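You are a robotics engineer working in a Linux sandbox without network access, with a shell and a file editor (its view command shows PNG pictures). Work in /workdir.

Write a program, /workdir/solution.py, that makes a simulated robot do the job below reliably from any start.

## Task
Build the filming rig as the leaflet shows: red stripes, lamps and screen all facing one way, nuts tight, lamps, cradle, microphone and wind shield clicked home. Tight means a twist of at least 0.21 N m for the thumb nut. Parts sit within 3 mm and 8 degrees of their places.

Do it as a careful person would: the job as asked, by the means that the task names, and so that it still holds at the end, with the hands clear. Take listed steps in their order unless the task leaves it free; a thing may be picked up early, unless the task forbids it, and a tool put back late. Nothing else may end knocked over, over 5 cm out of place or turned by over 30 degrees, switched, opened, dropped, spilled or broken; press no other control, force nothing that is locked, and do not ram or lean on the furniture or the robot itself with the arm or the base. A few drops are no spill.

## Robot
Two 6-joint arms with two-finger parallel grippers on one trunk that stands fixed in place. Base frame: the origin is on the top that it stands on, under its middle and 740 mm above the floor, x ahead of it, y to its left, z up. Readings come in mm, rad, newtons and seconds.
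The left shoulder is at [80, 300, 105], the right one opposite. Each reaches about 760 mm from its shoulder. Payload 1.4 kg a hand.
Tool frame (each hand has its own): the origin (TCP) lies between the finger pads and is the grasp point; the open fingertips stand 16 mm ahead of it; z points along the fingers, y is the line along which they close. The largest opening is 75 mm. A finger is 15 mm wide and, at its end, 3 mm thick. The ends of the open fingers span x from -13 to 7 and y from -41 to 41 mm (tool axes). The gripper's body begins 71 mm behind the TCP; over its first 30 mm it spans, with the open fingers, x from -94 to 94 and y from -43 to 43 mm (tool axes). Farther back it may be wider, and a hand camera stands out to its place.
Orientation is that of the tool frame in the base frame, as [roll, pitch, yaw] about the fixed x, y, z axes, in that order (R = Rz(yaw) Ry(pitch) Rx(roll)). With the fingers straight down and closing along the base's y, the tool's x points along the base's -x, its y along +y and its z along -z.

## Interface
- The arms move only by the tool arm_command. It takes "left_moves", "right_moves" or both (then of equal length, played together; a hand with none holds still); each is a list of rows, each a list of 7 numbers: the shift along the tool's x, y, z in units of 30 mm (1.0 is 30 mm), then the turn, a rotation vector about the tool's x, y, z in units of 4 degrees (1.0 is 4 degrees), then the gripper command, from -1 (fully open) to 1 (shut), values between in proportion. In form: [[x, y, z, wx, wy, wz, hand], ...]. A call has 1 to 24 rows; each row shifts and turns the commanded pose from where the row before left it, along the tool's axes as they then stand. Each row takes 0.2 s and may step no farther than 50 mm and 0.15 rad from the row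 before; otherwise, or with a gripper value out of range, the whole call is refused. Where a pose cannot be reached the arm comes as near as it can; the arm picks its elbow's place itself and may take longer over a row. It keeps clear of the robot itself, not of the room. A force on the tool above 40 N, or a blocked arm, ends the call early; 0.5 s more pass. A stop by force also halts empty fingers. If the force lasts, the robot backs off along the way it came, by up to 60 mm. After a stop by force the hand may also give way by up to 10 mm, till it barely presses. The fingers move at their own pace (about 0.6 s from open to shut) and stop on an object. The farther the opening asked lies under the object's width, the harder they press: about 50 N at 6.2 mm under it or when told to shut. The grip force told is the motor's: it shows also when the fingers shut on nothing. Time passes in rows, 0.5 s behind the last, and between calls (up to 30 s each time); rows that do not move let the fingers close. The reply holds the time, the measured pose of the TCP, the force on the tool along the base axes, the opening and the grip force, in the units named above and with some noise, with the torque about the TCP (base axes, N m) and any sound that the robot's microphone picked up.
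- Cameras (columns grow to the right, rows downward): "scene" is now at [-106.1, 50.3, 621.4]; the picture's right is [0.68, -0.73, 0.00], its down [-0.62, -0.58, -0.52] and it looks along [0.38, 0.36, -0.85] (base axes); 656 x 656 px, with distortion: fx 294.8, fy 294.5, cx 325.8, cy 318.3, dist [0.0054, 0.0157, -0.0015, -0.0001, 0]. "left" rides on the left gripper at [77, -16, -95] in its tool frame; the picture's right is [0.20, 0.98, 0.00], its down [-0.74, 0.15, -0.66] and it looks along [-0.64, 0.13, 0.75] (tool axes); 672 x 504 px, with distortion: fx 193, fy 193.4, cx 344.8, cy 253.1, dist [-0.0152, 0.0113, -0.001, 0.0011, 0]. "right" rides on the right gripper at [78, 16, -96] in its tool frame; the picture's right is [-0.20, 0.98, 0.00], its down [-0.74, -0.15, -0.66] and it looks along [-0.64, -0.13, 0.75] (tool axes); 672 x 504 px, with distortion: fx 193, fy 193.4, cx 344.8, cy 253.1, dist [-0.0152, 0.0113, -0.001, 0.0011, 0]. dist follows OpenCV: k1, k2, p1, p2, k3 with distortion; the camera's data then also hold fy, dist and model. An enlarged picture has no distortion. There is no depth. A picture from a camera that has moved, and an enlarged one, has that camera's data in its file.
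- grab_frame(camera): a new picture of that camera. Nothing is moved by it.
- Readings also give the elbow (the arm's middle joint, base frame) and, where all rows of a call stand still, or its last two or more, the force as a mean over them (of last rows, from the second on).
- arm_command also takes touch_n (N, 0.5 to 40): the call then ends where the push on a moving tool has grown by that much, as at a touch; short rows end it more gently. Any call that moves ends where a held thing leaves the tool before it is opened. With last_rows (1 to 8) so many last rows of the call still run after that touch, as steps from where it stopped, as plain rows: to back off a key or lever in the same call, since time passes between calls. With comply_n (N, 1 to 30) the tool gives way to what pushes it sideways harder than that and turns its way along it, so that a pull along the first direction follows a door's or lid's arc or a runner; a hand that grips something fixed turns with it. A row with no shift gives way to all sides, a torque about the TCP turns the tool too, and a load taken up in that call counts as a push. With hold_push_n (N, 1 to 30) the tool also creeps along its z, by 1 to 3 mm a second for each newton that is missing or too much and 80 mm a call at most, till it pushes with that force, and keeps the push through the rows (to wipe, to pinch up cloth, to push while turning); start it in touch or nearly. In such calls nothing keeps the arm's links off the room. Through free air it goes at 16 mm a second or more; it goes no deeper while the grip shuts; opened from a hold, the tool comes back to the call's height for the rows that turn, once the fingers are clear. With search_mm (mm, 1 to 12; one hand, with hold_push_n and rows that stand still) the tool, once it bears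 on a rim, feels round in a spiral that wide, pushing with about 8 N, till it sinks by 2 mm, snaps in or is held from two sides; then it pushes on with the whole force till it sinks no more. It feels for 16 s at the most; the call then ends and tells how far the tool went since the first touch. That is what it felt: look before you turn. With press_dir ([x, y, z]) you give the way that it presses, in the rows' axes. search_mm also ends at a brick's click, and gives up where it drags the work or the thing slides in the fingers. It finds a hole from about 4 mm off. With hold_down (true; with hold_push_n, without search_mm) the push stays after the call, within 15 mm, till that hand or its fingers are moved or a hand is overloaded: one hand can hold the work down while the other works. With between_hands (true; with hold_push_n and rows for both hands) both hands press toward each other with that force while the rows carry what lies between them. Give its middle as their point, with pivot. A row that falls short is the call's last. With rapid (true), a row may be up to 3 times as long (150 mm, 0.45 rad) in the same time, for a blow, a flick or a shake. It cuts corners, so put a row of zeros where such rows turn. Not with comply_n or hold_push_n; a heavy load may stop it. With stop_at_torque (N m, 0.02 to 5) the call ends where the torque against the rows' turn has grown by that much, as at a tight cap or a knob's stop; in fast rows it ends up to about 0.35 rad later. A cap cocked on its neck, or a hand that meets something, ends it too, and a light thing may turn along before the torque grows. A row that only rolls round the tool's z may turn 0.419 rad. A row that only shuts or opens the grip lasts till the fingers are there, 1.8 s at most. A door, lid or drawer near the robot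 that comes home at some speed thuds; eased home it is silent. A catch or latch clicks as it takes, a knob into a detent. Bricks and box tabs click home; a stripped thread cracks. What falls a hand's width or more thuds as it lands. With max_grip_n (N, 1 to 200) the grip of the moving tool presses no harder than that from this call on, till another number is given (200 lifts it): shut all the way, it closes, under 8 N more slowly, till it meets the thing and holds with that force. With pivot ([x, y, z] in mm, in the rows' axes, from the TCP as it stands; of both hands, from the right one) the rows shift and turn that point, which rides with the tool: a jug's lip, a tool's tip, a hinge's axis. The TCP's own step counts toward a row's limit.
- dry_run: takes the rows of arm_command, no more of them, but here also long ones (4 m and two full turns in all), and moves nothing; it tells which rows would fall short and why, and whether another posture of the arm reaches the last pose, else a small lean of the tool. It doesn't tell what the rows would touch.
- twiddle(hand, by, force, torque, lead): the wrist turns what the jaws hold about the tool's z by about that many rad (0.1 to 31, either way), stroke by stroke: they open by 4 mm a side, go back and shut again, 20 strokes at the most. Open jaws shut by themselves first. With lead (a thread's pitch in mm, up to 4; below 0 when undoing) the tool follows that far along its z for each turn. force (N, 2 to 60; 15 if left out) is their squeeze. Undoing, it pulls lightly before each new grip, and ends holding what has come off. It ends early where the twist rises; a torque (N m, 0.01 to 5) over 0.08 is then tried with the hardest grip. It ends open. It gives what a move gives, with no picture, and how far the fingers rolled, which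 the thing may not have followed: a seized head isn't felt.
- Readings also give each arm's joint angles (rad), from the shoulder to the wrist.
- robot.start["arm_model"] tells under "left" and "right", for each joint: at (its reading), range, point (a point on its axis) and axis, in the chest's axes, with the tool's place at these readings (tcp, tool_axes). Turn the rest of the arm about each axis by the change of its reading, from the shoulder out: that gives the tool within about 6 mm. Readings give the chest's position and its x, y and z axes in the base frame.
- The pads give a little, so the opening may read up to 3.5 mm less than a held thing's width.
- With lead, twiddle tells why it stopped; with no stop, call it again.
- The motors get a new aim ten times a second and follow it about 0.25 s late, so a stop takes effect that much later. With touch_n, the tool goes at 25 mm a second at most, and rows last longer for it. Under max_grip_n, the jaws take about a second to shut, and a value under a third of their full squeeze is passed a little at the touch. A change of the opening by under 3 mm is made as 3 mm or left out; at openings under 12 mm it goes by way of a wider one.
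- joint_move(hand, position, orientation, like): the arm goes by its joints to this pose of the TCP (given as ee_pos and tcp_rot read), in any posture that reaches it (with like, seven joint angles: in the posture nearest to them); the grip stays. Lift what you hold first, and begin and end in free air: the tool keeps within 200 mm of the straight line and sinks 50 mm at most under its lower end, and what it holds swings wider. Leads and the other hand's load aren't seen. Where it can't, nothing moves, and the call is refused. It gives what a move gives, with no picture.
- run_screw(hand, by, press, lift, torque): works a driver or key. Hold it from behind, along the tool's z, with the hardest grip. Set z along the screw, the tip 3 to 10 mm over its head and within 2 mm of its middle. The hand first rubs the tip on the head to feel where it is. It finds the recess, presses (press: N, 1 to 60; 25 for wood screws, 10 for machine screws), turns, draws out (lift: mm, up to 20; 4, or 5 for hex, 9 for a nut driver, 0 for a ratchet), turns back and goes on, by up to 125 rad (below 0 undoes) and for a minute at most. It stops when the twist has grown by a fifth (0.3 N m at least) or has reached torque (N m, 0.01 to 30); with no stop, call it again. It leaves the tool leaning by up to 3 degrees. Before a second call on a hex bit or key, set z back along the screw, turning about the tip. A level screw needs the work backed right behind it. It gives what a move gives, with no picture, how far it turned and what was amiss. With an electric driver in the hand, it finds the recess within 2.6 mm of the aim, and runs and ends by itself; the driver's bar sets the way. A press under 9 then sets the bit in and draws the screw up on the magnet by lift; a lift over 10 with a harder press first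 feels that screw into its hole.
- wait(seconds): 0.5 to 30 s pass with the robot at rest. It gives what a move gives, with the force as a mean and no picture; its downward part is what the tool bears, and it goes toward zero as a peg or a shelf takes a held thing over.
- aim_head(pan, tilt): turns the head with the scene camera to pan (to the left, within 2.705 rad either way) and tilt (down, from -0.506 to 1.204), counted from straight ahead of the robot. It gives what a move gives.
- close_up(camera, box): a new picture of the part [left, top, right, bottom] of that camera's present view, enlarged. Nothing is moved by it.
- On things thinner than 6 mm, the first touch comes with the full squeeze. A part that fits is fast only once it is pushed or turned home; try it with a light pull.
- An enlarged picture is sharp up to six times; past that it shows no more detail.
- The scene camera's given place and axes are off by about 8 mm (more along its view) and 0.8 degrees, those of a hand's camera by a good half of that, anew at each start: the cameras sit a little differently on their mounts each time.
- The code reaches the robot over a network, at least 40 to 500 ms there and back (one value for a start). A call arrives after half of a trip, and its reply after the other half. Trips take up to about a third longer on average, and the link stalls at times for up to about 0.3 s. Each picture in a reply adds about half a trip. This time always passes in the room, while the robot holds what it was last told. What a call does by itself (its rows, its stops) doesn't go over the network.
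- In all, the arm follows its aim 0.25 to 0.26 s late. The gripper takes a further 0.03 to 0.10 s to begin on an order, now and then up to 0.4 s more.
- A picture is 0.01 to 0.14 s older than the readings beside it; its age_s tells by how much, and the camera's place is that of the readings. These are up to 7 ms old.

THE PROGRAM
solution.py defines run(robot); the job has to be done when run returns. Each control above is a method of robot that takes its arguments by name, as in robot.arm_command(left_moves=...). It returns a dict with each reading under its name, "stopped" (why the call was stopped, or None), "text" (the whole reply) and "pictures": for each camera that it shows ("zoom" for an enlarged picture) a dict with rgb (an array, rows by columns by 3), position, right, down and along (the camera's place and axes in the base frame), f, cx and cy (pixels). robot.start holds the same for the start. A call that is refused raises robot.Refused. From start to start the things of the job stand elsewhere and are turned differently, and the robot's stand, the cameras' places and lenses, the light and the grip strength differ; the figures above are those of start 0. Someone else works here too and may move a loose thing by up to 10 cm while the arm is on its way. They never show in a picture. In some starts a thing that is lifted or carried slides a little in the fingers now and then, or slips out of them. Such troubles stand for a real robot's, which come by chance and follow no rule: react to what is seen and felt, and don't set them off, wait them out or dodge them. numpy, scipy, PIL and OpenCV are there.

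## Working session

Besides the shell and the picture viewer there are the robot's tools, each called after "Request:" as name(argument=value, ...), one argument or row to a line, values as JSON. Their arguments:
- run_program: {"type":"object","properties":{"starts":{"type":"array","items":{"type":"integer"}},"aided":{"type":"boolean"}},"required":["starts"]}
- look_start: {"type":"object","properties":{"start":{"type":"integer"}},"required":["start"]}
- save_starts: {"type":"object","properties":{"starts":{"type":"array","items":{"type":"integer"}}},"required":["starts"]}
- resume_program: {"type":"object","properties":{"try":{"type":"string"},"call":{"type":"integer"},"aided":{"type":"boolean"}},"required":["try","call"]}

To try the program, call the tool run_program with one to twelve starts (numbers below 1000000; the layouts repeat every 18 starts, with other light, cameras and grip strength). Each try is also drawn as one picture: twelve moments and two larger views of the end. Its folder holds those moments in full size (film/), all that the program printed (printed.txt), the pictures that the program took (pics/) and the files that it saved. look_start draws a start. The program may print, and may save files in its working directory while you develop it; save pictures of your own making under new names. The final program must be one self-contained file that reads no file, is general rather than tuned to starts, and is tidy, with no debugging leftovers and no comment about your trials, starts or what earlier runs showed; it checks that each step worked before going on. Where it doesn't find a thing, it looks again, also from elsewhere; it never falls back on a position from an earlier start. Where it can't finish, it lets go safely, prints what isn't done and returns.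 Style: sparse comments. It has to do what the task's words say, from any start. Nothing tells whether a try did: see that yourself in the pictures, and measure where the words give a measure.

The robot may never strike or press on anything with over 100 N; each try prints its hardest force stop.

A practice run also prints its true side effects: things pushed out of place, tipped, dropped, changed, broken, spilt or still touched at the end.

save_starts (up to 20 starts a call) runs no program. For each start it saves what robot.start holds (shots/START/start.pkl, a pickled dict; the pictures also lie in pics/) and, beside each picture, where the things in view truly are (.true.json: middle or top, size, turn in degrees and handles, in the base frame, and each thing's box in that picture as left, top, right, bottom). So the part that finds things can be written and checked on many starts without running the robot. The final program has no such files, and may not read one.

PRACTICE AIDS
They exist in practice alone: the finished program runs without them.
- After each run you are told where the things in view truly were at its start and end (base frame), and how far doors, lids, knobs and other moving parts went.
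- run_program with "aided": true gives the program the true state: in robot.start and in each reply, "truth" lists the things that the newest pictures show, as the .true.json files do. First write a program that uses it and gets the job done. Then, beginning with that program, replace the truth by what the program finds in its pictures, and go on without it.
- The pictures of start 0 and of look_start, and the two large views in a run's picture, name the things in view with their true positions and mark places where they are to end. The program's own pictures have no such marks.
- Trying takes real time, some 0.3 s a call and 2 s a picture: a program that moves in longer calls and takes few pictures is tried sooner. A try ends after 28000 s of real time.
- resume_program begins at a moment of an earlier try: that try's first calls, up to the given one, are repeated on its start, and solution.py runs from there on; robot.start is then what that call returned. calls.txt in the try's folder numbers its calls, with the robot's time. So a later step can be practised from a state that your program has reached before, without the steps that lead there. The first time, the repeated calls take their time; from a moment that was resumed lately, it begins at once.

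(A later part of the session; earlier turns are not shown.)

```bash
cd /workdir; cat src/65_grasp.py src/66_scan.py; cat dev.py
```

```text
@dataclass(eq=False)
class Grasp:
    pose: np.ndarray        # the tool's, in the part's frame
    width: float
    cost: float = 0
    drop: float = 0         # how far the part is left to slide home by itself
    final: bool = False     # whether it is meant for setting the part in

    def turned(self, turn):
        return replace(self, pose=frame(yaw=turn) @ self.pose)


@dataclass(eq=False)
class Part:
    """How a kind of part is held and set in."""
    grasps: list            # those that suit its seat
    pinches: list           # (axis, width, points) of all places where it can be held at all
    entry: float            # height over its seat at which it enters what takes it
    turns: tuple = (0,)     # turns about its axis that change nothing
    clicks: bool = False
    soft: bool = False
    rim: float = 0          # how far a wall beside the entry stands higher

    @cache
    def any_grasps(self):
        return [Grasp(frame(point, np.roll(np.eye(3), axis - 1, 0) @ rot(EY * angle * DEG)) @ frame(-tip * EZ, yaw=flip),
                      width, tip / 6 + norm(np.subtract(point, points[0])) / 60)
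                for axis, width, points in self.pinches for point in points
                for angle in ANY_TURN for flip in (0, 180) for tip in (0, 6, 10, 13, 15.2)]


def holds(width, points, headings, tilts, drops=(0,)):
    """Earlier points, small tilts and short drops are preferred."""
    return [Grasp(tool_pose(point, heading, tilt), width, 0.6 * rank + abs(tilt) / 12 + drop / 8, drop, True)
            for rank, point in enumerate(points) for heading in headings for tilt in tilts for drop in drops]


def spots(xs, ys, zs):
    return list(product(*map(np.atleast_1d, (xs, ys, zs))))


ANY_TURN, FLATS, ALONG, ACROSS = tuple(range(0, 360, 15)), tuple(range(0, 360, 30)), (0, 180), (-90, 90)
PARTS = {
    "remote": Part(holds(29.5, [(0, 0, 19)], ACROSS, (0, 10, -10, 20)),
                   [(0, 29.5, spots(0, (0, 16, -16), 9)), (1, 49.2, spots(0, 0, 9))], 5.5),
    "microphone": Part(holds(21.8, spots(0, 0, (44, 50)), (0,), (0, 10, 20)),
                       [(1, 21.8, spots(0, 0, (35, 20, 50)))], 12, ANY_TURN, clicks=True),
    "shield": Part(holds(34, [(0, 0, 24)], (0,), (0, 10, 20, 30)),
                   [(1, 34, spots(0, 0, (20, 9, 28)))], 23, ANY_TURN, clicks=True, soft=True),
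    "tube": Part(holds(21.8, spots(0, 0, (50, 60)), (0,), range(0, 45, 5), (0, 15, 30)),
                 [(1, 21.8, spots(0, 0, (40, 15, 65)))], 110, ANY_TURN),
    "bar": Part(holds(35.6, spots(0, (0, 25, -25, 45, -45, 60, -60), 19), ACROSS, range(-10, 25, 5)),
                [(0, 35.6, spots(0, (0, 45, -45), 7)), (2, 14, spots(0, (30, -30), 7))], 30),
    "nut": Part(holds(29, spots(0, 0, (19, 17)), (0,), range(0, 50, 5), (8,)), [(1, 29, spots(0, 0, 10))], 16.5, FLATS),
    "cradle": Part(holds(59.8, [(-7, 0, 69), (-8, 0, 72)], ALONG, range(-10, 45, 5))
                   + holds(19.6, [(0, 0, 34)], ACROSS, range(-20, 35, 5)),
                   [(0, 19.6, spots(0, 0, 24)), (1, 19.6, spots(0, 0, 22)), (1, 59.8, spots(-7, 0, 66)),
                    (0, 17.2, spots(0, (40, -40, 62, -62), 42)), (2, 15.5, spots(-5, (45, -45), 44))], 12, clicks=True),
    "lamp": Part(holds(53.6, spots(0, 0, (52, 58, 46, 64)) + [(6, 0, 64)], ALONG, range(-10, 45, 5)),
                 [(1, 53.6, spots((3, -4, 10), 0, (47, 32, 62))), (0, 35.7, spots(-8, 0, (42, 52))),
                  (2, 49.6, spots(0, (18, -18), 47)), (1, 18, spots(0, 0, 17))], 12, clicks=True),
    "battery": Part(holds(35.6, [(-1, 0, 51), (0, 0, 45)], ALONG, range(-10, 55, 5), (0, 4, 11))
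                    + holds(11.7, spots(0, 0, (52, 46)), ACROSS, range(-45, 70, 5), (4, 11)),
                    [(1, 35.6, spots(0, 0, (27, 10, 44))), (0, 11.7, spots(0, (0, 9, -9), (27, 10, 44))),
                     (2, 53.9, spots(0, 0, 27))], 28, rim=10),
    "filter": Part(holds(45.6, spots(-2, 0, (55, 48)), ALONG, range(-10, 55, 5), (8, 15))
                   + holds(3.4, spots(0, 0, (57, 50)), ACROSS, range(-45, 70, 5), (8, 15)),
                   [(1, 45.6, spots(0, 0, (31, 12, 50))), (0, 3.4, spots(0, (0, 13, -13), (31, 10, 52))),
                    (2, 61.9, spots(0, 0, 31))], 46),
    "phone": Part(holds(8.4, spots(0, (0, 20, -20, 45, -45, 58, -58), (56, 42)), ACROSS, range(-45, 80, 5)),
                  [(0, 8.4, spots(0, (0, 30, -30, 56, -56), (54, 17))), (2, 70.6, spots(0, (0, 28, -28), 35.3))], 19, rim=15),
}
MEETINGS = [(340, 0, 180), (320, -60, 200), (380, 60, 160), (300, 20, 240)]
FAR = 65    # how far short of a part the other hand first stops, its errors being unknown there


def strain(arm, goals, slack=0):
    """How awkward pairs of tool poses are, each a grasp and the way out of it; inf where out of reach."""
    costs, likely = np.full(len(goals), np.inf), goals[:, 0, 2, 2] < 0.3
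    if likely.any():
        q = arm.joints_for(goals[likely]).reshape(-1, 2, 6)
        room, gap = arm.chain.room(q), np.nan_to_num(arm.chain.self_gap(q), nan=-99).min(1)
        fits = (room[:, 0] + slack > 1.5) & (room[:, 1] + slack > -1.5) & (gap + slack > 3)
        room = room.min(1)
        cost = (12 - room).clip(0) / 4 + (2 - room).clip(0) + (20 - gap).clip(0) / 10 + np.abs(q[..., 5]).max(1) ** 2 / 3
        cost += np.abs(q[:, 0, 4] - np.pi / 2)
        costs[likely] = np.where(fits, cost, np.inf)
    return costs


class Holds:
    """One arm's grasps on a part at one pose, where it is picked up or, with an entry, set in."""

    def __init__(self, arm, body, grasps, pose, entry=None, slack=0):
        self.arm, self.body, self.grasps, self.pose, self.entry, self.slack = arm, body, grasps, pose, entry, slack
        self.room = Obstacles(arm.world.things(but=body))
        goals = [[shifted(pose @ grasp.pose, rise * EZ) for rise in self.rises(grasp)[::2]] for grasp in grasps]
        self.floor = strain(arm, np.reshape(goals, (-1, 2, 4, 4)), slack) + [grasp.cost / 2 for grasp in grasps]

    def rises(self, grasp):
        return (0, 45, 15) if self.entry is None else (grasp.drop, (grasp.drop + self.entry) / 2, self.entry + 3)

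    def cost(self, k):
        grasp = self.grasps[k]
        points = apply(grasp.pose, self.arm.opened(grasp.width + (16 if self.entry is None else 8))[0])
        gap = min(self.room.gap(apply(self.pose, points) + rise * EZ, 8) for rise in self.rises(grasp))
        if self.entry is None:
            gap = min(gap, *(self.body.shape.distance(points + rise * self.pose[2, :3], 8) + 2 for rise in (0, 15)))
        return self.floor[k] + (8 - gap) / 4 + max(0, 3 - gap) if gap + self.slack > 0.8 else np.inf

    def best(self, among):
        """The least cost among some of the grasps, and which one has it."""
        best = np.inf, -1
        for k in sorted(among, key=self.floor.__getitem__):
            if self.floor[k] >= best[0]:
                break
            best = min(best, (self.cost(k), k))
        return best


def variants(part):
    """A part's grasps in all of its turns, and the indices of each one's turns."""
    grasps = [grasp.turned(turn) for grasp in part.grasps for turn in part.turns]
    return grasps, np.arange(len(grasps)).reshape(len(part.grasps), -1)


def choose_grasp(arm, body, end):
    """The grasp that serves both ends of a part's way best, if there is one."""
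    part = PARTS[body.kind]
    grasps, groups = variants(part)
    ends = Holds(arm, body, grasps, body.pose), Holds(arm, body, grasps, end, part.entry)
    floor = sum(holds.floor[groups].min(1) for holds in ends)
    best = np.inf, None
    for group in np.argsort(floor):
        if floor[group] >= best[0]:
            break
        (pick_cost, k), (place_cost, _) = (holds.best(groups[group]) for holds in ends)
        if pick_cost + place_cost < best[0]:
            best = pick_cost + place_cost, grasps[k]
    return best[1]


def unlike(grasps, count, usable):
    """The first usable grasps that differ from each other."""
    found, poses = [], np.zeros((0, 4, 4))
    for grasp in grasps:
        if len(found) < count and (np.abs((poses - grasp.pose) * (25, 25, 25, 1)).max((1, 2)) > 9).all():
            if grasp := usable(grasp):
                found.append(grasp)
                poses = np.vstack([poses, grasp.pose[None]])
    return found


def stand_off(body, grasp):
    """How far a hand has to draw back from a grasp for its fingertips to clear the part."""
    points = apply(inv(grasp.pose), body.shape.skin)
    return 20 - points[np.abs(points[:, 0]) < 25, 2].min()


class Relay:
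    """Plans how a part passes from hand to hand till one of them can set it in."""

    def __init__(self, arms, body, end, margin):
        self.other, self.body, self.part, self.end = dict(zip(arms, arms[::-1])), body, PARTS[body.kind], end
        self.room, self.margin, self.meetings_left = Obstacles(arms[0].world.things(but=body)), margin, 80

    def from_table(self):
        """The arm that is to pick the part up, and its grasp."""
        for hops in (1, 2):
            for arm in reversed(self.other):
                if link := self.link(arm, self.picks(arm), hops):
                    return arm, link[0]
        raise Trouble("there is no way to hold it")

    def from_hand(self, arm, grasp):
        """The other hand's grasp, and the part's pose where they meet; None if there is no way."""
        if link := self.link(arm, (grasp,), 1) or self.link(arm, (grasp,), 2):
            return link[1:]

    @cache
    def picks(self, arm):
        up = self.body.pose[2, :3]
        grasps = [grasp.turned(turn) for turn in self.part.turns for axis in [up @ rot(EZ * turn * DEG)]
                  for grasp in self.part.any_grasps() if axis @ grasp.pose[:3, 2] < -0.65 and abs(axis @ grasp.pose[:3, 1]) < 0.5]
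        grasps = [replace(g, cost=2 * g.cost + 8 * abs(up @ g.pose[:3, 1]) + 5 * (1 + up @ g.pose[:3, 2])) for g in grasps]
        holds = Holds(arm, self.body, grasps, self.body.pose)
        index = {grasps[k]: k for k in np.argsort(holds.floor) if holds.floor[k] < np.inf}
        return tuple(unlike(index, 25, lambda g: (cost := holds.cost(index[g])) < np.inf and replace(g, cost=cost)))

    @cache
    def middles(self, arm):
        grasps = sorted((g for g in self.part.any_grasps() if g.cost < 2.2), key=lambda g: g.cost)
        grasps = unlike(grasps, 250, lambda g: self.slides_off(arm, g) and g)
        return [grasp.turned(turn) for grasp in grasps for turn in self.part.turns if turn in (0, 30, 60, 90, 120, 150)]

    @cache
    def ends(self, arm):
        grasps, groups = variants(self.part)
        holds = Holds(arm, self.body, grasps, self.end, self.part.entry)
        rated = [replace(grasp, cost=holds.best(group)[0]) for grasp, group in zip(self.part.grasps, groups)]
        return [grasp.turned(turn) for grasp in rated if grasp.cost < np.inf for turn in self.part.turns if turn % 30 == 0]

    @cache
    def link(self, giver, givens, hops):
        """The best grasp to pass on, the one to take the part with, and the part's pose meanwhile."""
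        taker = self.other[giver]
        takens = self.ends(taker) if hops == 1 else self.middles(taker) if self.ends(giver) else []
        if not givens or not takens:
            return None
        a, b = (np.array([[*apply(g.pose, (-25, 0, -100)), g.cost] for g in grasps]) for grasps in (givens, takens))
        apart = norm(a[:, None, :3] - b[:, :3], axis=2)
        costs = np.where(apart > 110, a[:, 3:] + 1.5 * b[:, 3] + (190 - apart).clip(0) / 25, np.inf)
        for k in np.argsort(costs, None)[:min(1500, np.isfinite(costs).sum())]:
            given, taken = givens[k // len(b)], takens[k % len(b)]
            if self.get_along(giver, given, taker, taken) and (hops == 1 or self.link(taker, (taken,), 1)):
                if (pose := self.meeting(giver, given, taker, taken)) is not None:
                    return given, taken, pose

    @cache
    def slides_off(self, arm, grasp):
        points = arm.opened(grasp.width + 16)[0]
        return all(self.body.shape.distance(apply(grasp.pose, points - back * EZ), 3) > 1.5 for back in (0, 15, 30))

    def get_along(self, giver, given, taker, taken):
        """Whether one hand can come and the other one go without touching."""
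        if not (self.slides_off(giver, given) and self.slides_off(taker, taken)):
            return False
        points, solids = taker.opened(taken.width + 16)[0], giver.opened(given.width + 12)[1]
        T = inv(given.pose) @ taken.pose
        steps = [(coming, going, self.margin) for coming, going in ((0, 0), (15, 0), (0, 15), (35, 0), (0, 35))]
        return all(solids.gap(apply(T, points - coming * EZ) + going * EZ, margin, table=False) >= margin
                   for coming, going, margin in steps + [(stand_off(self.body, taken) + FAR, 0, 25)])

    def meeting(self, giver, given, taker, taken):
        self.meetings_left -= 1
        if self.meetings_left < 0:
            return None
        poses = self.offers(giver) @ frame(R=given.pose[:3, :3].T) @ frame(-(given.pose[:3, 3] + taken.pose[:3, 3]) / 2)
        costs, hands = np.zeros(len(poses)), [cloud([self.body], self.body.pose)]
        for arm, grasp, away in ((taker, taken, FAR), (giver, given, 15)):
            way = np.array([grasp.pose, grasp.pose @ frame(-(stand_off(self.body, grasp) + away) * EZ)])
            left = np.isfinite(costs)
            costs[left] += strain(arm, poses[left, None] @ way, -8)
            hands += [apply(T, arm.opened(grasp.width + 16)[0]) for T in way]
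        hands = np.vstack(hands)
        for k in np.argsort(costs)[:min(60, np.isfinite(costs).sum())]:
            if self.room.gap(apply(poses[k], hands), 25) >= 25:
                return poses[k]

    @cache
    def offers(self, arm):
        return np.array([tool_pose(point, arm.bearing(np.array(point)) + swing, tilt) @ frame(yaw=roll)
                         for point in MEETINGS for swing in range(-60, 61, 20) for tilt in range(0, 106, 15)
                         for roll in range(-100, 101, 25)])


def resting_poses(body):
    """The ways a part can lie or stand on a level top, with its middle over the origin."""
    hulls = [ConvexHull(corners) for _, corners in body.shape.solids]
    centre = np.average([(hull.min_bound + hull.max_bound) / 2 for hull in hulls], 0, [hull.volume for hull in hulls])
    faces, poses = ConvexHull(body.shape.corners).equations, []
    for face in faces:
        down, height = face[:3], -face @ np.r_[centre, 1]
        stable = (faces @ np.r_[centre + (height - 0.01) * down, 1]).max() < 0
        alike = [abs(T[2, 2] + down[2]) if len(PARTS[body.kind].turns) > 1 else norm(T[2, :3] + down) for T in poses]
        if stable and min(alike, default=1) > 0.2:
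            R = Rotation.align_vectors([-EZ], [down])[0].as_matrix()
            poses.append(frame(np.r_[-(R @ body.shape.middle)[:2], -face[3]], R))
    return poses


def pulled(image, by):
    """Each pixel takes the value that lies some way from it."""
    return cv2.warpAffine(image, np.c_[np.eye(2), -by], image.shape[1::-1], borderMode=cv2.BORDER_REPLICATE)


class Scan:
    """Tries many poses of a fallen part against one picture, whose edges are smeared over some mm."""

    def __init__(self, eye, view, body, place, smear):
        self.view, self.body, self.smear = view, Body(body.kind, None), smear
        known = [b for b in eye.world.known() if b is not eye.camera]
        tops = [b for b in known if b.parent is None and b.kind in ("base", "lamp tray", "phone tray")]
        self.ground = np.zeros(np.int32(np.ptp(TABLE, axis=0) / CELL)[::-1], np.float32)
        for b in tops:
            corners = apply(b.pose, b.shape.solids[0][1])
            cv2.fillConvexPoly(self.ground, cv2.convexHull(np.int32((corners[:, :2] - TABLE[0]) / CELL)), corners[:, 2].max())
        self.skin = np.vstack([body.shape.corners, body.shape.skin[::len(body.shape.skin) // 40]])
        reach = smear * view.f[0] / view.project(place)[1]
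        disc = cv2.getStructuringElement(cv2.MORPH_ELLIPSE, (2 * int(0.6 * reach) + 1,) * 2)
        free = cv2.erode(eye.uncovered(view, [b for b in known if b not in tops]), disc)
        step = max(0.8, reach / 5)
        image = cv2.GaussianBlur(view.rgb, (0, 0), 0.6 * step + 0.2)
        self.paints = np.unique(np.vstack([body.shape.samples(np.full(3, far)) for far in (500, -500)])[:, 12])
        matches = [np.float32(paint_match(image, PAINTS[int(paint)])) for paint in self.paints]
        ways = step * np.array([(np.cos(a), np.sin(a)) for a in np.arange(16) * np.pi / 8])
        changes = [norm(pulled(image, way) - pulled(image, -way), axis=2) for way in ways[:8]]
        self.maps = np.zeros((len(matches), 16, *free.shape), np.float32)
        for k, way in enumerate(ways):
            change = changes[k % 8]
            crest = (change > 2.2 * changes[(k + 4) % 8]) & (change >= np.maximum(pulled(change, way), pulled(change, -way)))
            contrast = (change / (image.mean(2) + 0.12)) ** 2
            strength = crest * free * contrast / (contrast + 0.1 ** 2)
            for maps, match in zip(self.maps, matches):
                near = cv2.dilate(strength * np.maximum(pulled(match, 2 * way), pulled(match, 3 * way)), disc)
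                maps[k] = cv2.GaussianBlur(near, (0, 0), 0.4 * reach) - np.where(free, 0.35, 0.1)

    def best_shift(self, pose, span):
        """The best score and pose among level shifts of a pose, each set down on what lies under it."""
        steps = self.smear * np.arange(-(span // self.smear), span // self.smear + 1)
        shifts = np.array(spots(steps, steps, 0.0))
        points = apply(pose, self.skin) + shifts[:, None]
        under = cv2.remap(self.ground, np.float32((points[..., :2] - TABLE[0]) / CELL), None, cv2.INTER_NEAREST)
        shifts[:, 2] = (under - points[..., 2]).max(1)
        self.body.local = shifted(pose, shifts[len(shifts) // 2])
        e = Edges(self.view, [self.body], [self.body], 70)
        if len(e.uv) < 12:
            return -1, pose
        uv = self.view.project(e.points + (shifts - shifts[len(shifts) // 2])[:, None])[0]
        col, row = np.rint(uv.clip(0, self.view.size - 1)).astype(int).T
        way = np.rint(np.arctan2(*e.normal.T[::-1]) * 8 / np.pi).astype(int) % 16
        scores = self.maps[np.searchsorted(self.paints, e.paint), way, row.T, col.T] @ np.bincount(e.edge)[e.edge] ** -0.5
        return scores.max(), shifted(pose, shifts[scores.argmax()])

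    def lying(self, places, span):
        """The part's resting poses in all turns, each at its best shift from each place."""
        found = []
        for rest in resting_poses(self.body):
            radius = norm(apply(rest, self.skin)[:, :2], axis=1).max()
            upright = len(PARTS[self.body.kind].turns) > 1 and abs(rest[2, 2]) > 0.99
            for yaw in np.linspace(0, 360, 1 if upright else int(2.2 * radius / self.smear) + 6, endpoint=False):
                found += [self.best_shift(frame(place, yaw=yaw) @ rest, span) for place in places]
        return found

    def leaning(self, found):
        """Adds the best of some poses, leaned at random, since a part may lie against something."""
        rng, middle = np.random.default_rng(0), self.body.shape.middle
        radii = norm(np.cross(np.eye(3), np.ptp(self.skin, axis=0) / 2), axis=1)
        for spread in (12, 8, 5, 3):
            for pose in self.apart(found, 15, 7):
                turns = rng.normal(size=(12, 3)) * spread / radii
                found += [self.best_shift(pose @ twisted(frame(), np.r_[0, 0, 0, turn], middle), 8) for turn in turns]
        return found

    def apart(self, found, count, distance, points=None):
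        """The best poses that differ from each other by some distance of these points."""
        points, poses = self.skin if points is None else points, []
        for _, pose in sorted(found, key=lambda item: -item[0]):
            if len(poses) < count and all(norm(apply(pose - other, points), axis=-1).mean() > distance for other in poses):
                poses.append(pose)
        return poses
"""Dev harness: logs replies, draws fits, compares with truth."""
import sys,os,pickle,time,traceback
sys.path.insert(0,'/workdir')
import core
from core import *
np.set_printoptions(precision=2,suppress=True,linewidth=190)
class Proxy:
    def __init__(s,robot): s._r=robot; s.start=robot.start; s.Refused=robot.Refused; s.n=0; s.log=[]; s.truth={}; s.npic=0; s.times={}; s.note(robot.start)
    def note(s,r):
        if r.get('truth'): s.last_truth=r['truth']
    def __getattr__(s,k):
        if k.startswith('_'): raise AttributeError(k)
        f=getattr(s._r,k)
        def call(**kw):
            s.n+=1; t=time.time(); r=f(**kw); s.note(r); s.times[k]=s.times.get(k,np.zeros(2))+(1,time.time()-t)
            if r.get('pictures'): s.npic+=1
            s.log.append((k,kw,r))
            if r.get('stopped') : print(f'   [{s.n}] STOP',r['stopped'])
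            for key in r:
                if 'sound' in key or 'heard' in key: print(f'   [{s.n}] SOUND',key,r[key])
            return r
        return call
class Replay:
    class Refused(Exception): pass
    def __init__(s,path): s.start,s.rec=pickle.load(open(path,'rb')); s.i=0
    def __getattr__(s,k):
        if k.startswith('_'): raise AttributeError(k)
        def call(**kw):
            if s.i>=len(s.rec): raise SystemExit('end of log')
            if k=='wait' and s.rec[s.i][0]!='wait':
                STATE['R'].n-=1; return next(r for _,_,r in s.rec[s.i-1::-1] if 'left_ee_pos' in r)
            kk,_,r=s.rec[s.i]; s.i+=1
            if kk!=k: raise SystemExit(f'diverged at {s.i}: {k} vs {kk}')
            return r
        return call
def overlay(world,view,bodies,s=1):
    im=(255*np.clip(view.rgb*0.8,0,1)**(1/1.4)).astype('u1')
    if s!=1: im=cv2.resize(im,None,fx=s,fy=s,interpolation=cv2.INTER_CUBIC)
    bl=[b for b in world.known() if b is not view.camera]
    if bodies:
        e=Edges(view,bodies,bl,most=4000)
        if len(e.uv):
            e.measure(np.full(len(e.uv),4.)); ag=e.match(np.zeros(len(e.uv)),np.maximum(1.0,0.4*view.f[0]/e.depth))[1]
            for (u,v),a in zip((e.uv+.5)*s-.5,ag):
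                cv2.circle(im,(int(u*16),int(v*16)),11,(0,255,0) if a>.3 else (255,0,255),-1,cv2.LINE_AA,4)
    return im
STATE={'view':None,'R':None,'world':None,'out':'.','verbose':True}
def flush():
    v=STATE['view']
    if v is not None:
        w=STATE['world']
        im=overlay(w,v,[b for b in w.known() if b.kind not in('camera','tool')])
        cv2.imwrite(f"{STATE['out']}/ov{v.n:04d}.jpg",im[:,:,::-1],[1,90]); STATE['view']=None
def hook(R):
    STATE['R']=R
    if getattr(core,'_hooked',0): return
    core._hooked=1
    pic=Eye.picture
    def picture(s,*a,**k):
        flush(); v=pic(s,*a,**k); v.n=STATE['R'].n; STATE['view']=v; STATE['world']=s.world; return v
    Eye.picture=picture
    take=Arm.take
    def take2(s,r): flush(); take(s,r)
    Arm.take=take2
    play=Arm.play
    def play2(s,*a,**k):
        try: play(s,*a,**k)
        finally:
            seat=STATE.get('seat'); who='/'.join(f.name for f in traceback.extract_stack()[-4:-1])
            held=seat is not None and seat.body.parent is s.tool and norm(seat.offset())<130
            print(f'  [{STATE["R"].n}] t{s.reply["time_s"]:.0f} {who} at',s.pose[:3,3].round(),'F',np.round(s.reply[s.side+'_force']),'gap',s.gap,s.squeeze,*(('OFF',seat.offset().round(1),(between(seat.pose,seat.body.pose)[3:]/DEG).round(1)) if held else ()),*extra(s.reply))
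    Arm.play=play2
    fit=Eye.fit
    def fit2(s,view,bodies,*a,**k):
        b=bodies[0]; rel=inv(view.pose)@b.pose; t=time.time(); r=fit(s,view,bodies,*a,**k)
        d=between(b.pose,view.pose@rel)
        seat=STATE.get('seat')
        if r==r and (STATE['verbose']>1 or r<.45 or seat is not None and b in (seat.body.root,seat.body,seat.parent.root)): print(f'   [{getattr(view,"n",0)}] fit {b.kind}+{len(bodies)-1} {r:.2f} moved {-d[:3].round(1)} {norm(d[3:])/DEG:.1f}deg {time.time()-t:.1f}s')
        return r
    Eye.fit=fit2
    agreement=Eye.agreement
    def agreement2(s,view,body):
        r=agreement(s,view,body); print(f'   [{getattr(view,"n",0)}] agreement {body.kind} {r:.2f}'); return r
    Eye.agreement=agreement2
    twist=Arm.twist
    def twist2(s,*a):
        r=twist(s,*a); print(f'      twist {r:.2f} torque',s.reply[s.side+'_torque']); return r
    Arm.twist=twist2
    find=Eye.find
    def find2(s,view,body,*a,**k):
        t=time.time(); r=find(s,view,body,*a,**k)
        if r or STATE['verbose']>1: print(f'   [{getattr(view,"n",0)}] find {body.kind} {r}',body.pose[:3,3].round() if r else '',round(yaw_of(body.pose)) if r else '',f'{time.time()-t:.1f}s')
        return r
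    Eye.find=find2
def save(R,name='log.pkl'):
    flush(); pickle.dump((R.start,R.log),open(name,'wb'))
def report(B):
    for l in B.world.limbs: print('errors',l.errors[0]/DEG,l.errors[1]/DEG,l.errors[3]*[1,1,1,57,57,57],l.camera.local[:3,3])
    T=inv(B.base.pose) if B.base.local is not None else np.eye(4)
    for b in B.standing(): print('  ',b.kind,None if b.local is None else ((T@b.pose)[:3,3].round(1),float(round(yaw_of(T@b.pose),1))))
def quiet():
    STATE['stdout']=sys.stdout; sys.stdout=open('dev.txt','w',buffering=1)
def loud(*a):
    print(*a)
    if STATE.get('stdout') is not None: print(*a,file=STATE['stdout'])
class Pk(pickle.Pickler):
    def persistent_id(s,o):
        if isinstance(o,Proxy): return 'robot'
        if isinstance(o,Shape):
            for k,v in SHAPES.items():
                if v is o: return k
def checkpoint(B,tag):
    flush(); R=STATE['R']
    with open(f'ck{R.n:04d}.pkl','wb') as f: Pk(f).dump(B)
    print(f'== [{R.n}] t={max(a.reply["time_s"] for a in B.world.limbs):.0f} {tag}')
def restore(R,run,n):
    import glob
    u=pickle.Unpickler(open(glob.glob(f'/workdir/runs/{run}*')[0]+f'/ck{n:04d}.pkl','rb')) if False else None
    class U(pickle.Unpickler):
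        def persistent_load(s,k): return R if k=='robot' else SHAPES[k]
    R.n=n
    d=glob.glob(f'/workdir/runs/{run}*')[0]; B=U(open(d+f'/ck{n:04d}.pkl','rb')).load()
    if not hasattr(B,'head'):
        for a,e in B.eyes.items(): e.robot,e.name=R,a.side
        keep=R.start; R.start=pickle.load(open(d+'/log.pkl','rb'))[0]
        B.head=Eye(R,B.world,'scene',B.world.add('head',None,pose_of(R.start['pictures']['scene']),8,0.8)); R.start=keep
        B.world.loosen(B.head.camera,0,(0,0,3),frame(B.left.chain.foot))
    for a in B.arms: a.settled=False
    return B
def extra(r): return [l for l in r['text'].split('\n') if l and not l.startswith(('left_','right_','chest','head','time','left joints','right joints','truth'))]
def st(a,tag=''):
    print(f'  [{STATE["R"].n}] t{a.reply["time_s"]:.0f} {tag} read',a.read[:3,3].round(1),'lead',between(a.read,a.aim)[:3].round(1),'F',a.reply[a.side+'_force'],'gap',a.gap,*extra(a.reply))
def rel(body,seat):
    d=between(seat,body.pose); return d[:3].round(2),(d[3:]/DEG).round(1)
def offline(run,n):
    """Builder from checkpoint n with a replay of the later calls."""
    import glob
    d=glob.glob(f'/workdir/runs/{run}*')[0]; rp=Replay(d+'/log.pkl'); R=Proxy(rp)
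    first=int(open(d+'/first.txt').read()) if os.path.exists(d+'/first.txt') else 0
    os.makedirs('/tmp/ov',exist_ok=True); STATE['out']='/tmp/ov'; hook(R)
    B=restore(R,run,n); rp.i=n-first
    for a in B.arms: a.settled=False
    return B,R
def feed(B,R,upto,look=None):
    """Feeds logged replies to the world without planning; look(view) is called for each picture."""
    rp=R._r
    while R.n<upto and rp.i<len(rp.rec):
        k,kw,r=rp.rec[rp.i]; a=B.right if ('right_moves' in kw or kw.get('camera')=='right' or kw.get('hand')=='right') else B.left
        if k=='wait':
            r=R.wait(**kw)
            for a in B.arms: a.take(r); a.settled=True
        elif kw.get('camera')=='scene': B.look_with_head(B.phone)
        elif k in('grab_frame','close_up'):
            (look or B.look)(a,None if k=='grab_frame' else np.zeros((1,3)))
        else: a.take(getattr(R,k)(**kw))
```

```bash
cd /workdir; cat src/30_vision.py src/40_arm.py; ls runs | tail -30
```

```text
def ramp(x, lo, hi):
    return np.clip((x - lo) / (hi - lo), 0, 1)


def paint_match(rgb, paint):
    """How well colours, as fractions of the table's white, match a paint."""
    r, g, b = np.moveaxis(np.log(rgb + 0.03), -1, 0)
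    level, warm, pink = (r + g + b) / 3, r - b, r - g
    if paint in ("dark", "glass"):
        return ramp(level, -0.55, -0.85) * ramp(np.abs(warm), 0.65, 0.4)
    if paint == "grey":
        return ramp(level, -0.15, -0.35) * ramp(np.abs(warm), 0.5, 0.3)
    if paint == "light":
        return ramp(level, -1.0, -0.6) * ramp(np.abs(warm), 0.4, 0.25)
    if paint == "red":
        return ramp(pink, 0.25, 0.5) * ramp(g - b, 0.4, 0.25)
    if paint == "wood":
        return ramp(warm, 0.15, 0.3) * ramp(warm, 1.1, 0.85) * ramp(pink, 0.03, 0.1) * ramp(g - b, 0.03, 0.1)
    if paint == "blue":
        return ramp(warm, -0.1, -0.3)
    if paint == "orange":
        return ramp(warm, 0.65, 0.95) * ramp(g - b, 0.3, 0.5)
    if paint == "brass":
        return ramp(warm, 0.4, 0.65) * ramp(g - b, 0.2, 0.4) * ramp(pink, 0.08, 0.16)
    if paint == "yellow":
        return ramp(g - b, 0.5, 0.9) * ramp(pink, 0.3, 0.2)
    if paint == "pale yellow":
        return ramp(g - b, 0.02, 0.12) * ramp(pink, 0.4, 0.3)
    if paint == "mint":
        return ramp(pink, -0.04, -0.12) * ramp(g - b, -0.15, -0.05)
    return np.ones_like(level)


def pose_of(picture):
    """A camera's pose as the readings have it: x right, y down, z along."""
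    return frame(picture["position"], Rotation.from_matrix(np.c_[picture["right"], picture["down"], picture["along"]]).as_matrix())


class View:
    """A picture without distortion, its colours as fractions of white, seen by a camera at rest."""

    def __init__(self, picture, camera, white):
        rgb = np.ascontiguousarray(picture["rgb"])
        self.camera = camera
        self.f = np.array([picture["f"], picture.get("fy", picture["f"])])
        self.c = np.array([picture["cx"], picture["cy"]])
        self.size = np.array(rgb.shape[1::-1])
        if picture.get("dist") is not None:
            K = np.array([[self.f[0], 0, self.c[0]], [0, self.f[1], self.c[1]], [0, 0, 1]])
            maps = cv2.initUndistortRectifyMap(K, np.asarray(picture["dist"], float), None, K, tuple(self.size), cv2.CV_32FC1)
            rgb = cv2.remap(rgb, *maps, cv2.INTER_CUBIC, borderValue=0)
            self.valid = cv2.remap(np.ones(rgb.shape[:2], np.uint8), *maps, cv2.INTER_NEAREST, borderValue=0)
        else:
            self.valid = np.ones(rgb.shape[:2], np.uint8)
        self.valid = cv2.erode(self.valid, np.ones((9, 9), np.uint8), borderValue=0)
        self.rgb = rgb / np.float32(white)

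    @property
    def pose(self):
        return self.camera.pose

    def project(self, points):
        p = apply(inv(self.pose), points)
        return p[..., :2] / np.maximum(p[..., 2:], 1e-3) * self.f + self.c, p[..., 2]

    def inside(self, uv):
        col, row = np.clip(uv, 0, self.size - 1).astype(int).T
        return self.valid[row, col] > 0

    def rays(self, uv):
        d = (np.asarray(uv, float) - self.c) / self.f
        return np.concatenate([d, np.ones_like(d[..., :1])], -1) @ self.pose[:3, :3].T

    def on_plane(self, uv, z):
        d = self.rays(uv)
        return self.pose[:3, 3] + d * ((z - self.pose[2, 3]) / d[..., 2:])


class Edges:
    """The visible edge points of some bodies in a view, and the picture's edges near them."""

    def __init__(self, view, bodies, blockers, most=700):
        eye = view.pose[:3, 3]
        parts = []
        for k, body in enumerate(bodies):
            s = body.shape.samples(apply(inv(body.pose), eye))
            R = body.pose[:3, :3]
            s = np.c_[apply(body.pose, s[:, :3]), s[:, 3:6] @ R.T, s[:, 6:9] @ R.T, s[:, 9:12] @ R.T,
                      s[:, 12], s[:, 13] + 1000 * k, np.full(len(s), k)]
            uv, depth = view.project(s[:, :3])
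            keep = view.inside(uv) & (depth > 25)
            s, uv = s[keep], uv[keep]
            cell = np.floor(uv / 3) @ (1, 1000) + s[:, 13] * 1e6
            parts.append(s[np.sort(np.unique(cell, return_index=True)[1])])
        s = np.vstack(parts)
        hidden = np.zeros(len(s), bool)
        for other in blockers:
            T = inv(other.pose)
            own = np.array([b is other for b in bodies])[s[:, 14].astype(int)]
            for group, lift, margin in ((own, 0.3, -0.05), (~own, 1.2, 0.6)):
                i = np.flatnonzero(group & ~hidden)
                hidden[i] = other.shape.hides(apply(T, s[i, :3] + lift * s[i, 9:12]), apply(T, eye), margin)
        s = s[~hidden]
        tangent = view.project(s[:, :3] + 0.1 * s[:, 3:6])[0] - view.project(s[:, :3])[0]
        s = s[norm(tangent, axis=1) * view.project(s[:, :3])[1] > 0.02 * view.f[0]]
        if len(s) > most:
            per_edge = np.unique(s[:, 13], return_inverse=True, return_counts=True)
            chance = per_edge[2][per_edge[1]] ** -0.5
            total = np.floor(np.cumsum(np.minimum(1, chance * most / chance.sum())))
            s = s[np.diff(total, prepend=0) > 0]
        self.view, self.points, self.paint, self.owner = view, s[:, :3], s[:, 12], s[:, 14].astype(int)
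        self.edge = np.unique(s[:, 13], return_inverse=True)[1]
        self.uv, self.depth = view.project(self.points)
        self.tangent = unit(view.project(self.points + 0.1 * s[:, 3:6])[0] - self.uv)
        n = self.tangent[:, ::-1] * (1, -1)
        side = ((view.project(self.points + 0.1 * s[:, 6:9])[0] - self.uv) * n).sum(1)
        self.normal = n = n * np.where(side < 0, -1, 1)[:, None]
        slope = np.c_[n * view.f, -((self.uv - view.c) * n).sum(1)] / self.depth[:, None]
        self.slope = slope @ view.pose[:3, :3].T

    def jacobian(self):
        return np.c_[self.slope, np.cross(self.points, self.slope)]

    def measure(self, reach, peaks=5):
        """Finds the strongest edges within reach (pixels) along each normal, with the right paint inside."""
        self.step = step = float(np.clip(np.median(reach) / 18, 0.8, 4))
        half = int(min(reach.max() / step, 60)) + 5
        s = np.arange(-half, half + 1) * step
        image = cv2.GaussianBlur(self.view.rgb, (0, 0), 0.6 * step + 0.2)
        profile = 0
        for t in (-2, -1, 0, 1, 2):
            at = (self.uv + t * max(1, step / 2) * self.tangent)[:, None] + s[:, None] * self.normal[:, None]
            profile = profile + cv2.remap(image, at.astype(np.float32), None, cv2.INTER_LINEAR, borderMode=cv2.BORDER_REPLICATE) / 5
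        change = profile[:, 2:] - profile[:, :-2]
        grad = norm(change, axis=2)
        level = np.maximum(profile[:, 2:], profile[:, :-2]).mean(2) + 0.12
        a, b, c = grad[:, :-2], grad[:, 1:-1], grad[:, 2:]
        where = s[2:-2] + step * np.clip(0.5 * (a - c) / np.minimum(a - 2 * b + c, -1e-9), -0.5, 0.5)
        contrast = (b / level[:, 1:-1]) ** 2
        strength = contrast / (contrast + 0.05 ** 2) * (b >= a) * (b > c) * (np.abs(where) < reach[:, None] + 2)
        for k in np.unique(self.paint).astype(int):
            rows = self.paint == k
            match = paint_match(profile[rows], PAINTS[k])
            inner = np.c_[match[:, 5:], match[:, -1]]
            strength[rows] *= 0.05 + 0.95 * np.maximum(match[:, 4:], inner)
        near = strength * (1 - 0.3 * np.abs(where) / (reach[:, None] + 2))
        best = np.argsort(-near, axis=1)[:, :peaks]
        self.where = np.take_along_axis(where, best, 1).astype(np.float32)
        self.strength = np.take_along_axis(strength, best, 1).astype(np.float32)

    def match(self, shift, width):
        """For rows of predicted shifts: each point's best nearby edge and how well it agrees."""
        agree = self.strength * np.exp(-0.5 * ((self.where - np.float32(shift)[..., None]) / np.float32(width)[:, None]) ** 2)
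        best = agree.argmax(-1)
        return self.where[np.arange(len(self.uv)), best], agree.max(-1)


def pose_in(reply, side):
    return frame(reply[side + "_ee_pos"], Rotation.from_euler("xyz", reply[side + "_tcp_rot"]).as_matrix())


class Chain:
    """An arm's kinematics, for many postures at once."""
    JOINTS = [0, 1, 3, 4, 5, 6]

    def __init__(self, start, side):
        model, chest = start["arm_model"][side], np.array(start["chest position"])
        self.mount = inv(pose_in(start, side)) @ pose_of(start["pictures"][side])
        self.at, self.range, point, axis = (np.array(model[key], float)[self.JOINTS]
                                            for key in ("at", "range", "point", "axis"))
        self.point, self.axis = point + chest, unit(axis)
        self.tool = frame(model["tcp"] + chest, Rotation.from_matrix(np.transpose(model["tool_axes"])).as_matrix())
        self.foot = self.point[0] * (1, 1, 0)
        self.range[2, 0] = 26 * DEG     # a straight elbow is hard to steer

    def forward(self, q):
        """The tool's pose, and a point on each joint's axis with its direction."""
        q = np.asarray(q, float)
        T = np.tile(np.eye(4), q.shape[:-1] + (1, 1))
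        points, axes = [], []
        for i, (point, axis) in enumerate(zip(self.point, self.axis)):
            points.append(T[..., :3, :3] @ point + T[..., :3, 3])
            axes.append(T[..., :3, :3] @ axis)
            K, angle = np.cross(np.eye(3), axis), (q[..., i] - self.at[i])[..., None, None]
            turn = np.tile(np.eye(4), q.shape[:-1] + (1, 1))
            turn[..., :3, :3] += np.sin(angle) * K + (1 - np.cos(angle)) * (K @ K)
            turn[..., :3, 3] = point - turn[..., :3, :3] @ point
            T = T @ turn
        return T @ self.tool, np.stack(points, -2), np.stack(axes, -2)

    def guess(self, goals):
        """Rough joint angles, with the elbow up."""
        wrist = goals[:, :3] @ (-44, 0, -165, 1) - self.foot
        bearing, reach = np.arctan2(wrist[:, 1], wrist[:, 0]), norm(wrist[:, :2], axis=1)
        roll = wrap(np.arctan2(-goals[:, 0, 1], goals[:, 1, 1]) - bearing, 2 * np.pi)
        tilt = np.arctan2((goals[:, :2, 2] * unit(wrist[:, :2])).sum(1), -goals[:, 2, 2])
        shoulder, elbow, mirror = (reach - 275) / 270, 1.85 - (reach - 285) / 240, np.sign(self.axis[0, 2])
        return np.c_[mirror * bearing, shoulder, elbow, np.pi - tilt - shoulder - elbow, 0 * roll + np.pi / 2, -mirror * roll]

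    def solve(self, goals, seed=None, within=0.1):
        """Joint angles for each goal, whatever the joints' ranges; NaN where the arm is too short."""
        goals = np.reshape(goals, (-1, 4, 4))
        q = np.array(np.broadcast_to(self.guess(goals) if seed is None else seed, (len(goals), 6)))
        for _ in range(25):
            T, points, axes = self.forward(q)
            miss = np.c_[goals[:, :3, 3] - T[:, :3, 3], 200 * rotvec(goals[:, :3, :3] @ T[:, :3, :3].swapaxes(1, 2))]
            if np.abs(miss).max() < 0.005:
                break
            J = np.concatenate([np.cross(axes, T[:, None, :3, 3] - points), 200 * axes], 2)
            step = np.linalg.solve(J @ J.swapaxes(1, 2) + 25 * np.eye(6), J @ miss[..., None])[..., 0]
            q += step / np.maximum(1, np.abs(step).max(1, keepdims=True) / 0.5)
            q[:, 2] = np.maximum(q[:, 2], 0.1)
        return np.where(np.abs(miss).max(1, keepdims=True) < within, q, np.nan)

    def room(self, q):
        """How far the joints are from their limits, in degrees; the elbow's count half."""
        room = np.minimum(q - self.range[:, 0], self.range[:, 1] - q) * (1, 1, 0.5, 1, 1, 1)
        return np.nan_to_num(room.min(-1), nan=-9) / DEG

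    def load(self, q):
        """A rough measure of gravity's torque at each joint, in N m."""
        T, points, axes = self.forward(q)
        hand = T[..., :3, :3] @ (-40, 0, -110) + T[..., :3, 3]
        lumps = [(points[..., 1:3, :].mean(-2), 13, 1), (points[..., 2:4, :].mean(-2), 10, 2),
                 (points[..., 4, :], 4.5, 3), (points[..., 5, :], 4, 4), (hand, 6, 5)]
        return sum((np.cross(at[..., None, :] - points, -EZ * weight / 1000) * axes).sum(-1) * (np.arange(6) <= joint)
                   for at, weight, joint in lumps)

    def self_gap(self, q):
        """How much room the camera and the gripper's body have from the arm's foot and upper arm."""
        T, points, _ = self.forward(q)
        marks = np.array([self.mount[:3, 3]] + [(x, y, -85) for x in (-85, -40, 0) for y in (-35, 35)])
        marks = marks @ T[..., :3, :3].swapaxes(-1, -2) + T[..., None, :3, 3]
        gaps = []
        for a, b, radius in ((points[..., 1:2, :], points[..., 2:3, :], (62,) + (76,) * 6),
                             (self.foot, self.foot + 105 * EZ, (83,) + (93,) * 6)):
            along = np.clip(((marks - a) * (b - a)).sum(-1) / ((b - a) ** 2).sum(-1), 0, 1)
            gaps.append((norm(marks - a - along[..., None] * (b - a), axis=-1) - radius).min(-1))
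        return np.minimum(*gaps)
022_start2
022_start3
022_start4
022_start8
023_start0
023_start1
023_start11
023_start2
023_start3
023_start4
023_start7
023_start8
024_start12
024_start2
024_start3
024_start4
024_start5
024_start6
024_start8
024_start9
025_start10
025_start13
025_start14
025_start16
025_start3
025_start7
025_start8
025_start9
026_start15
026_start17
```

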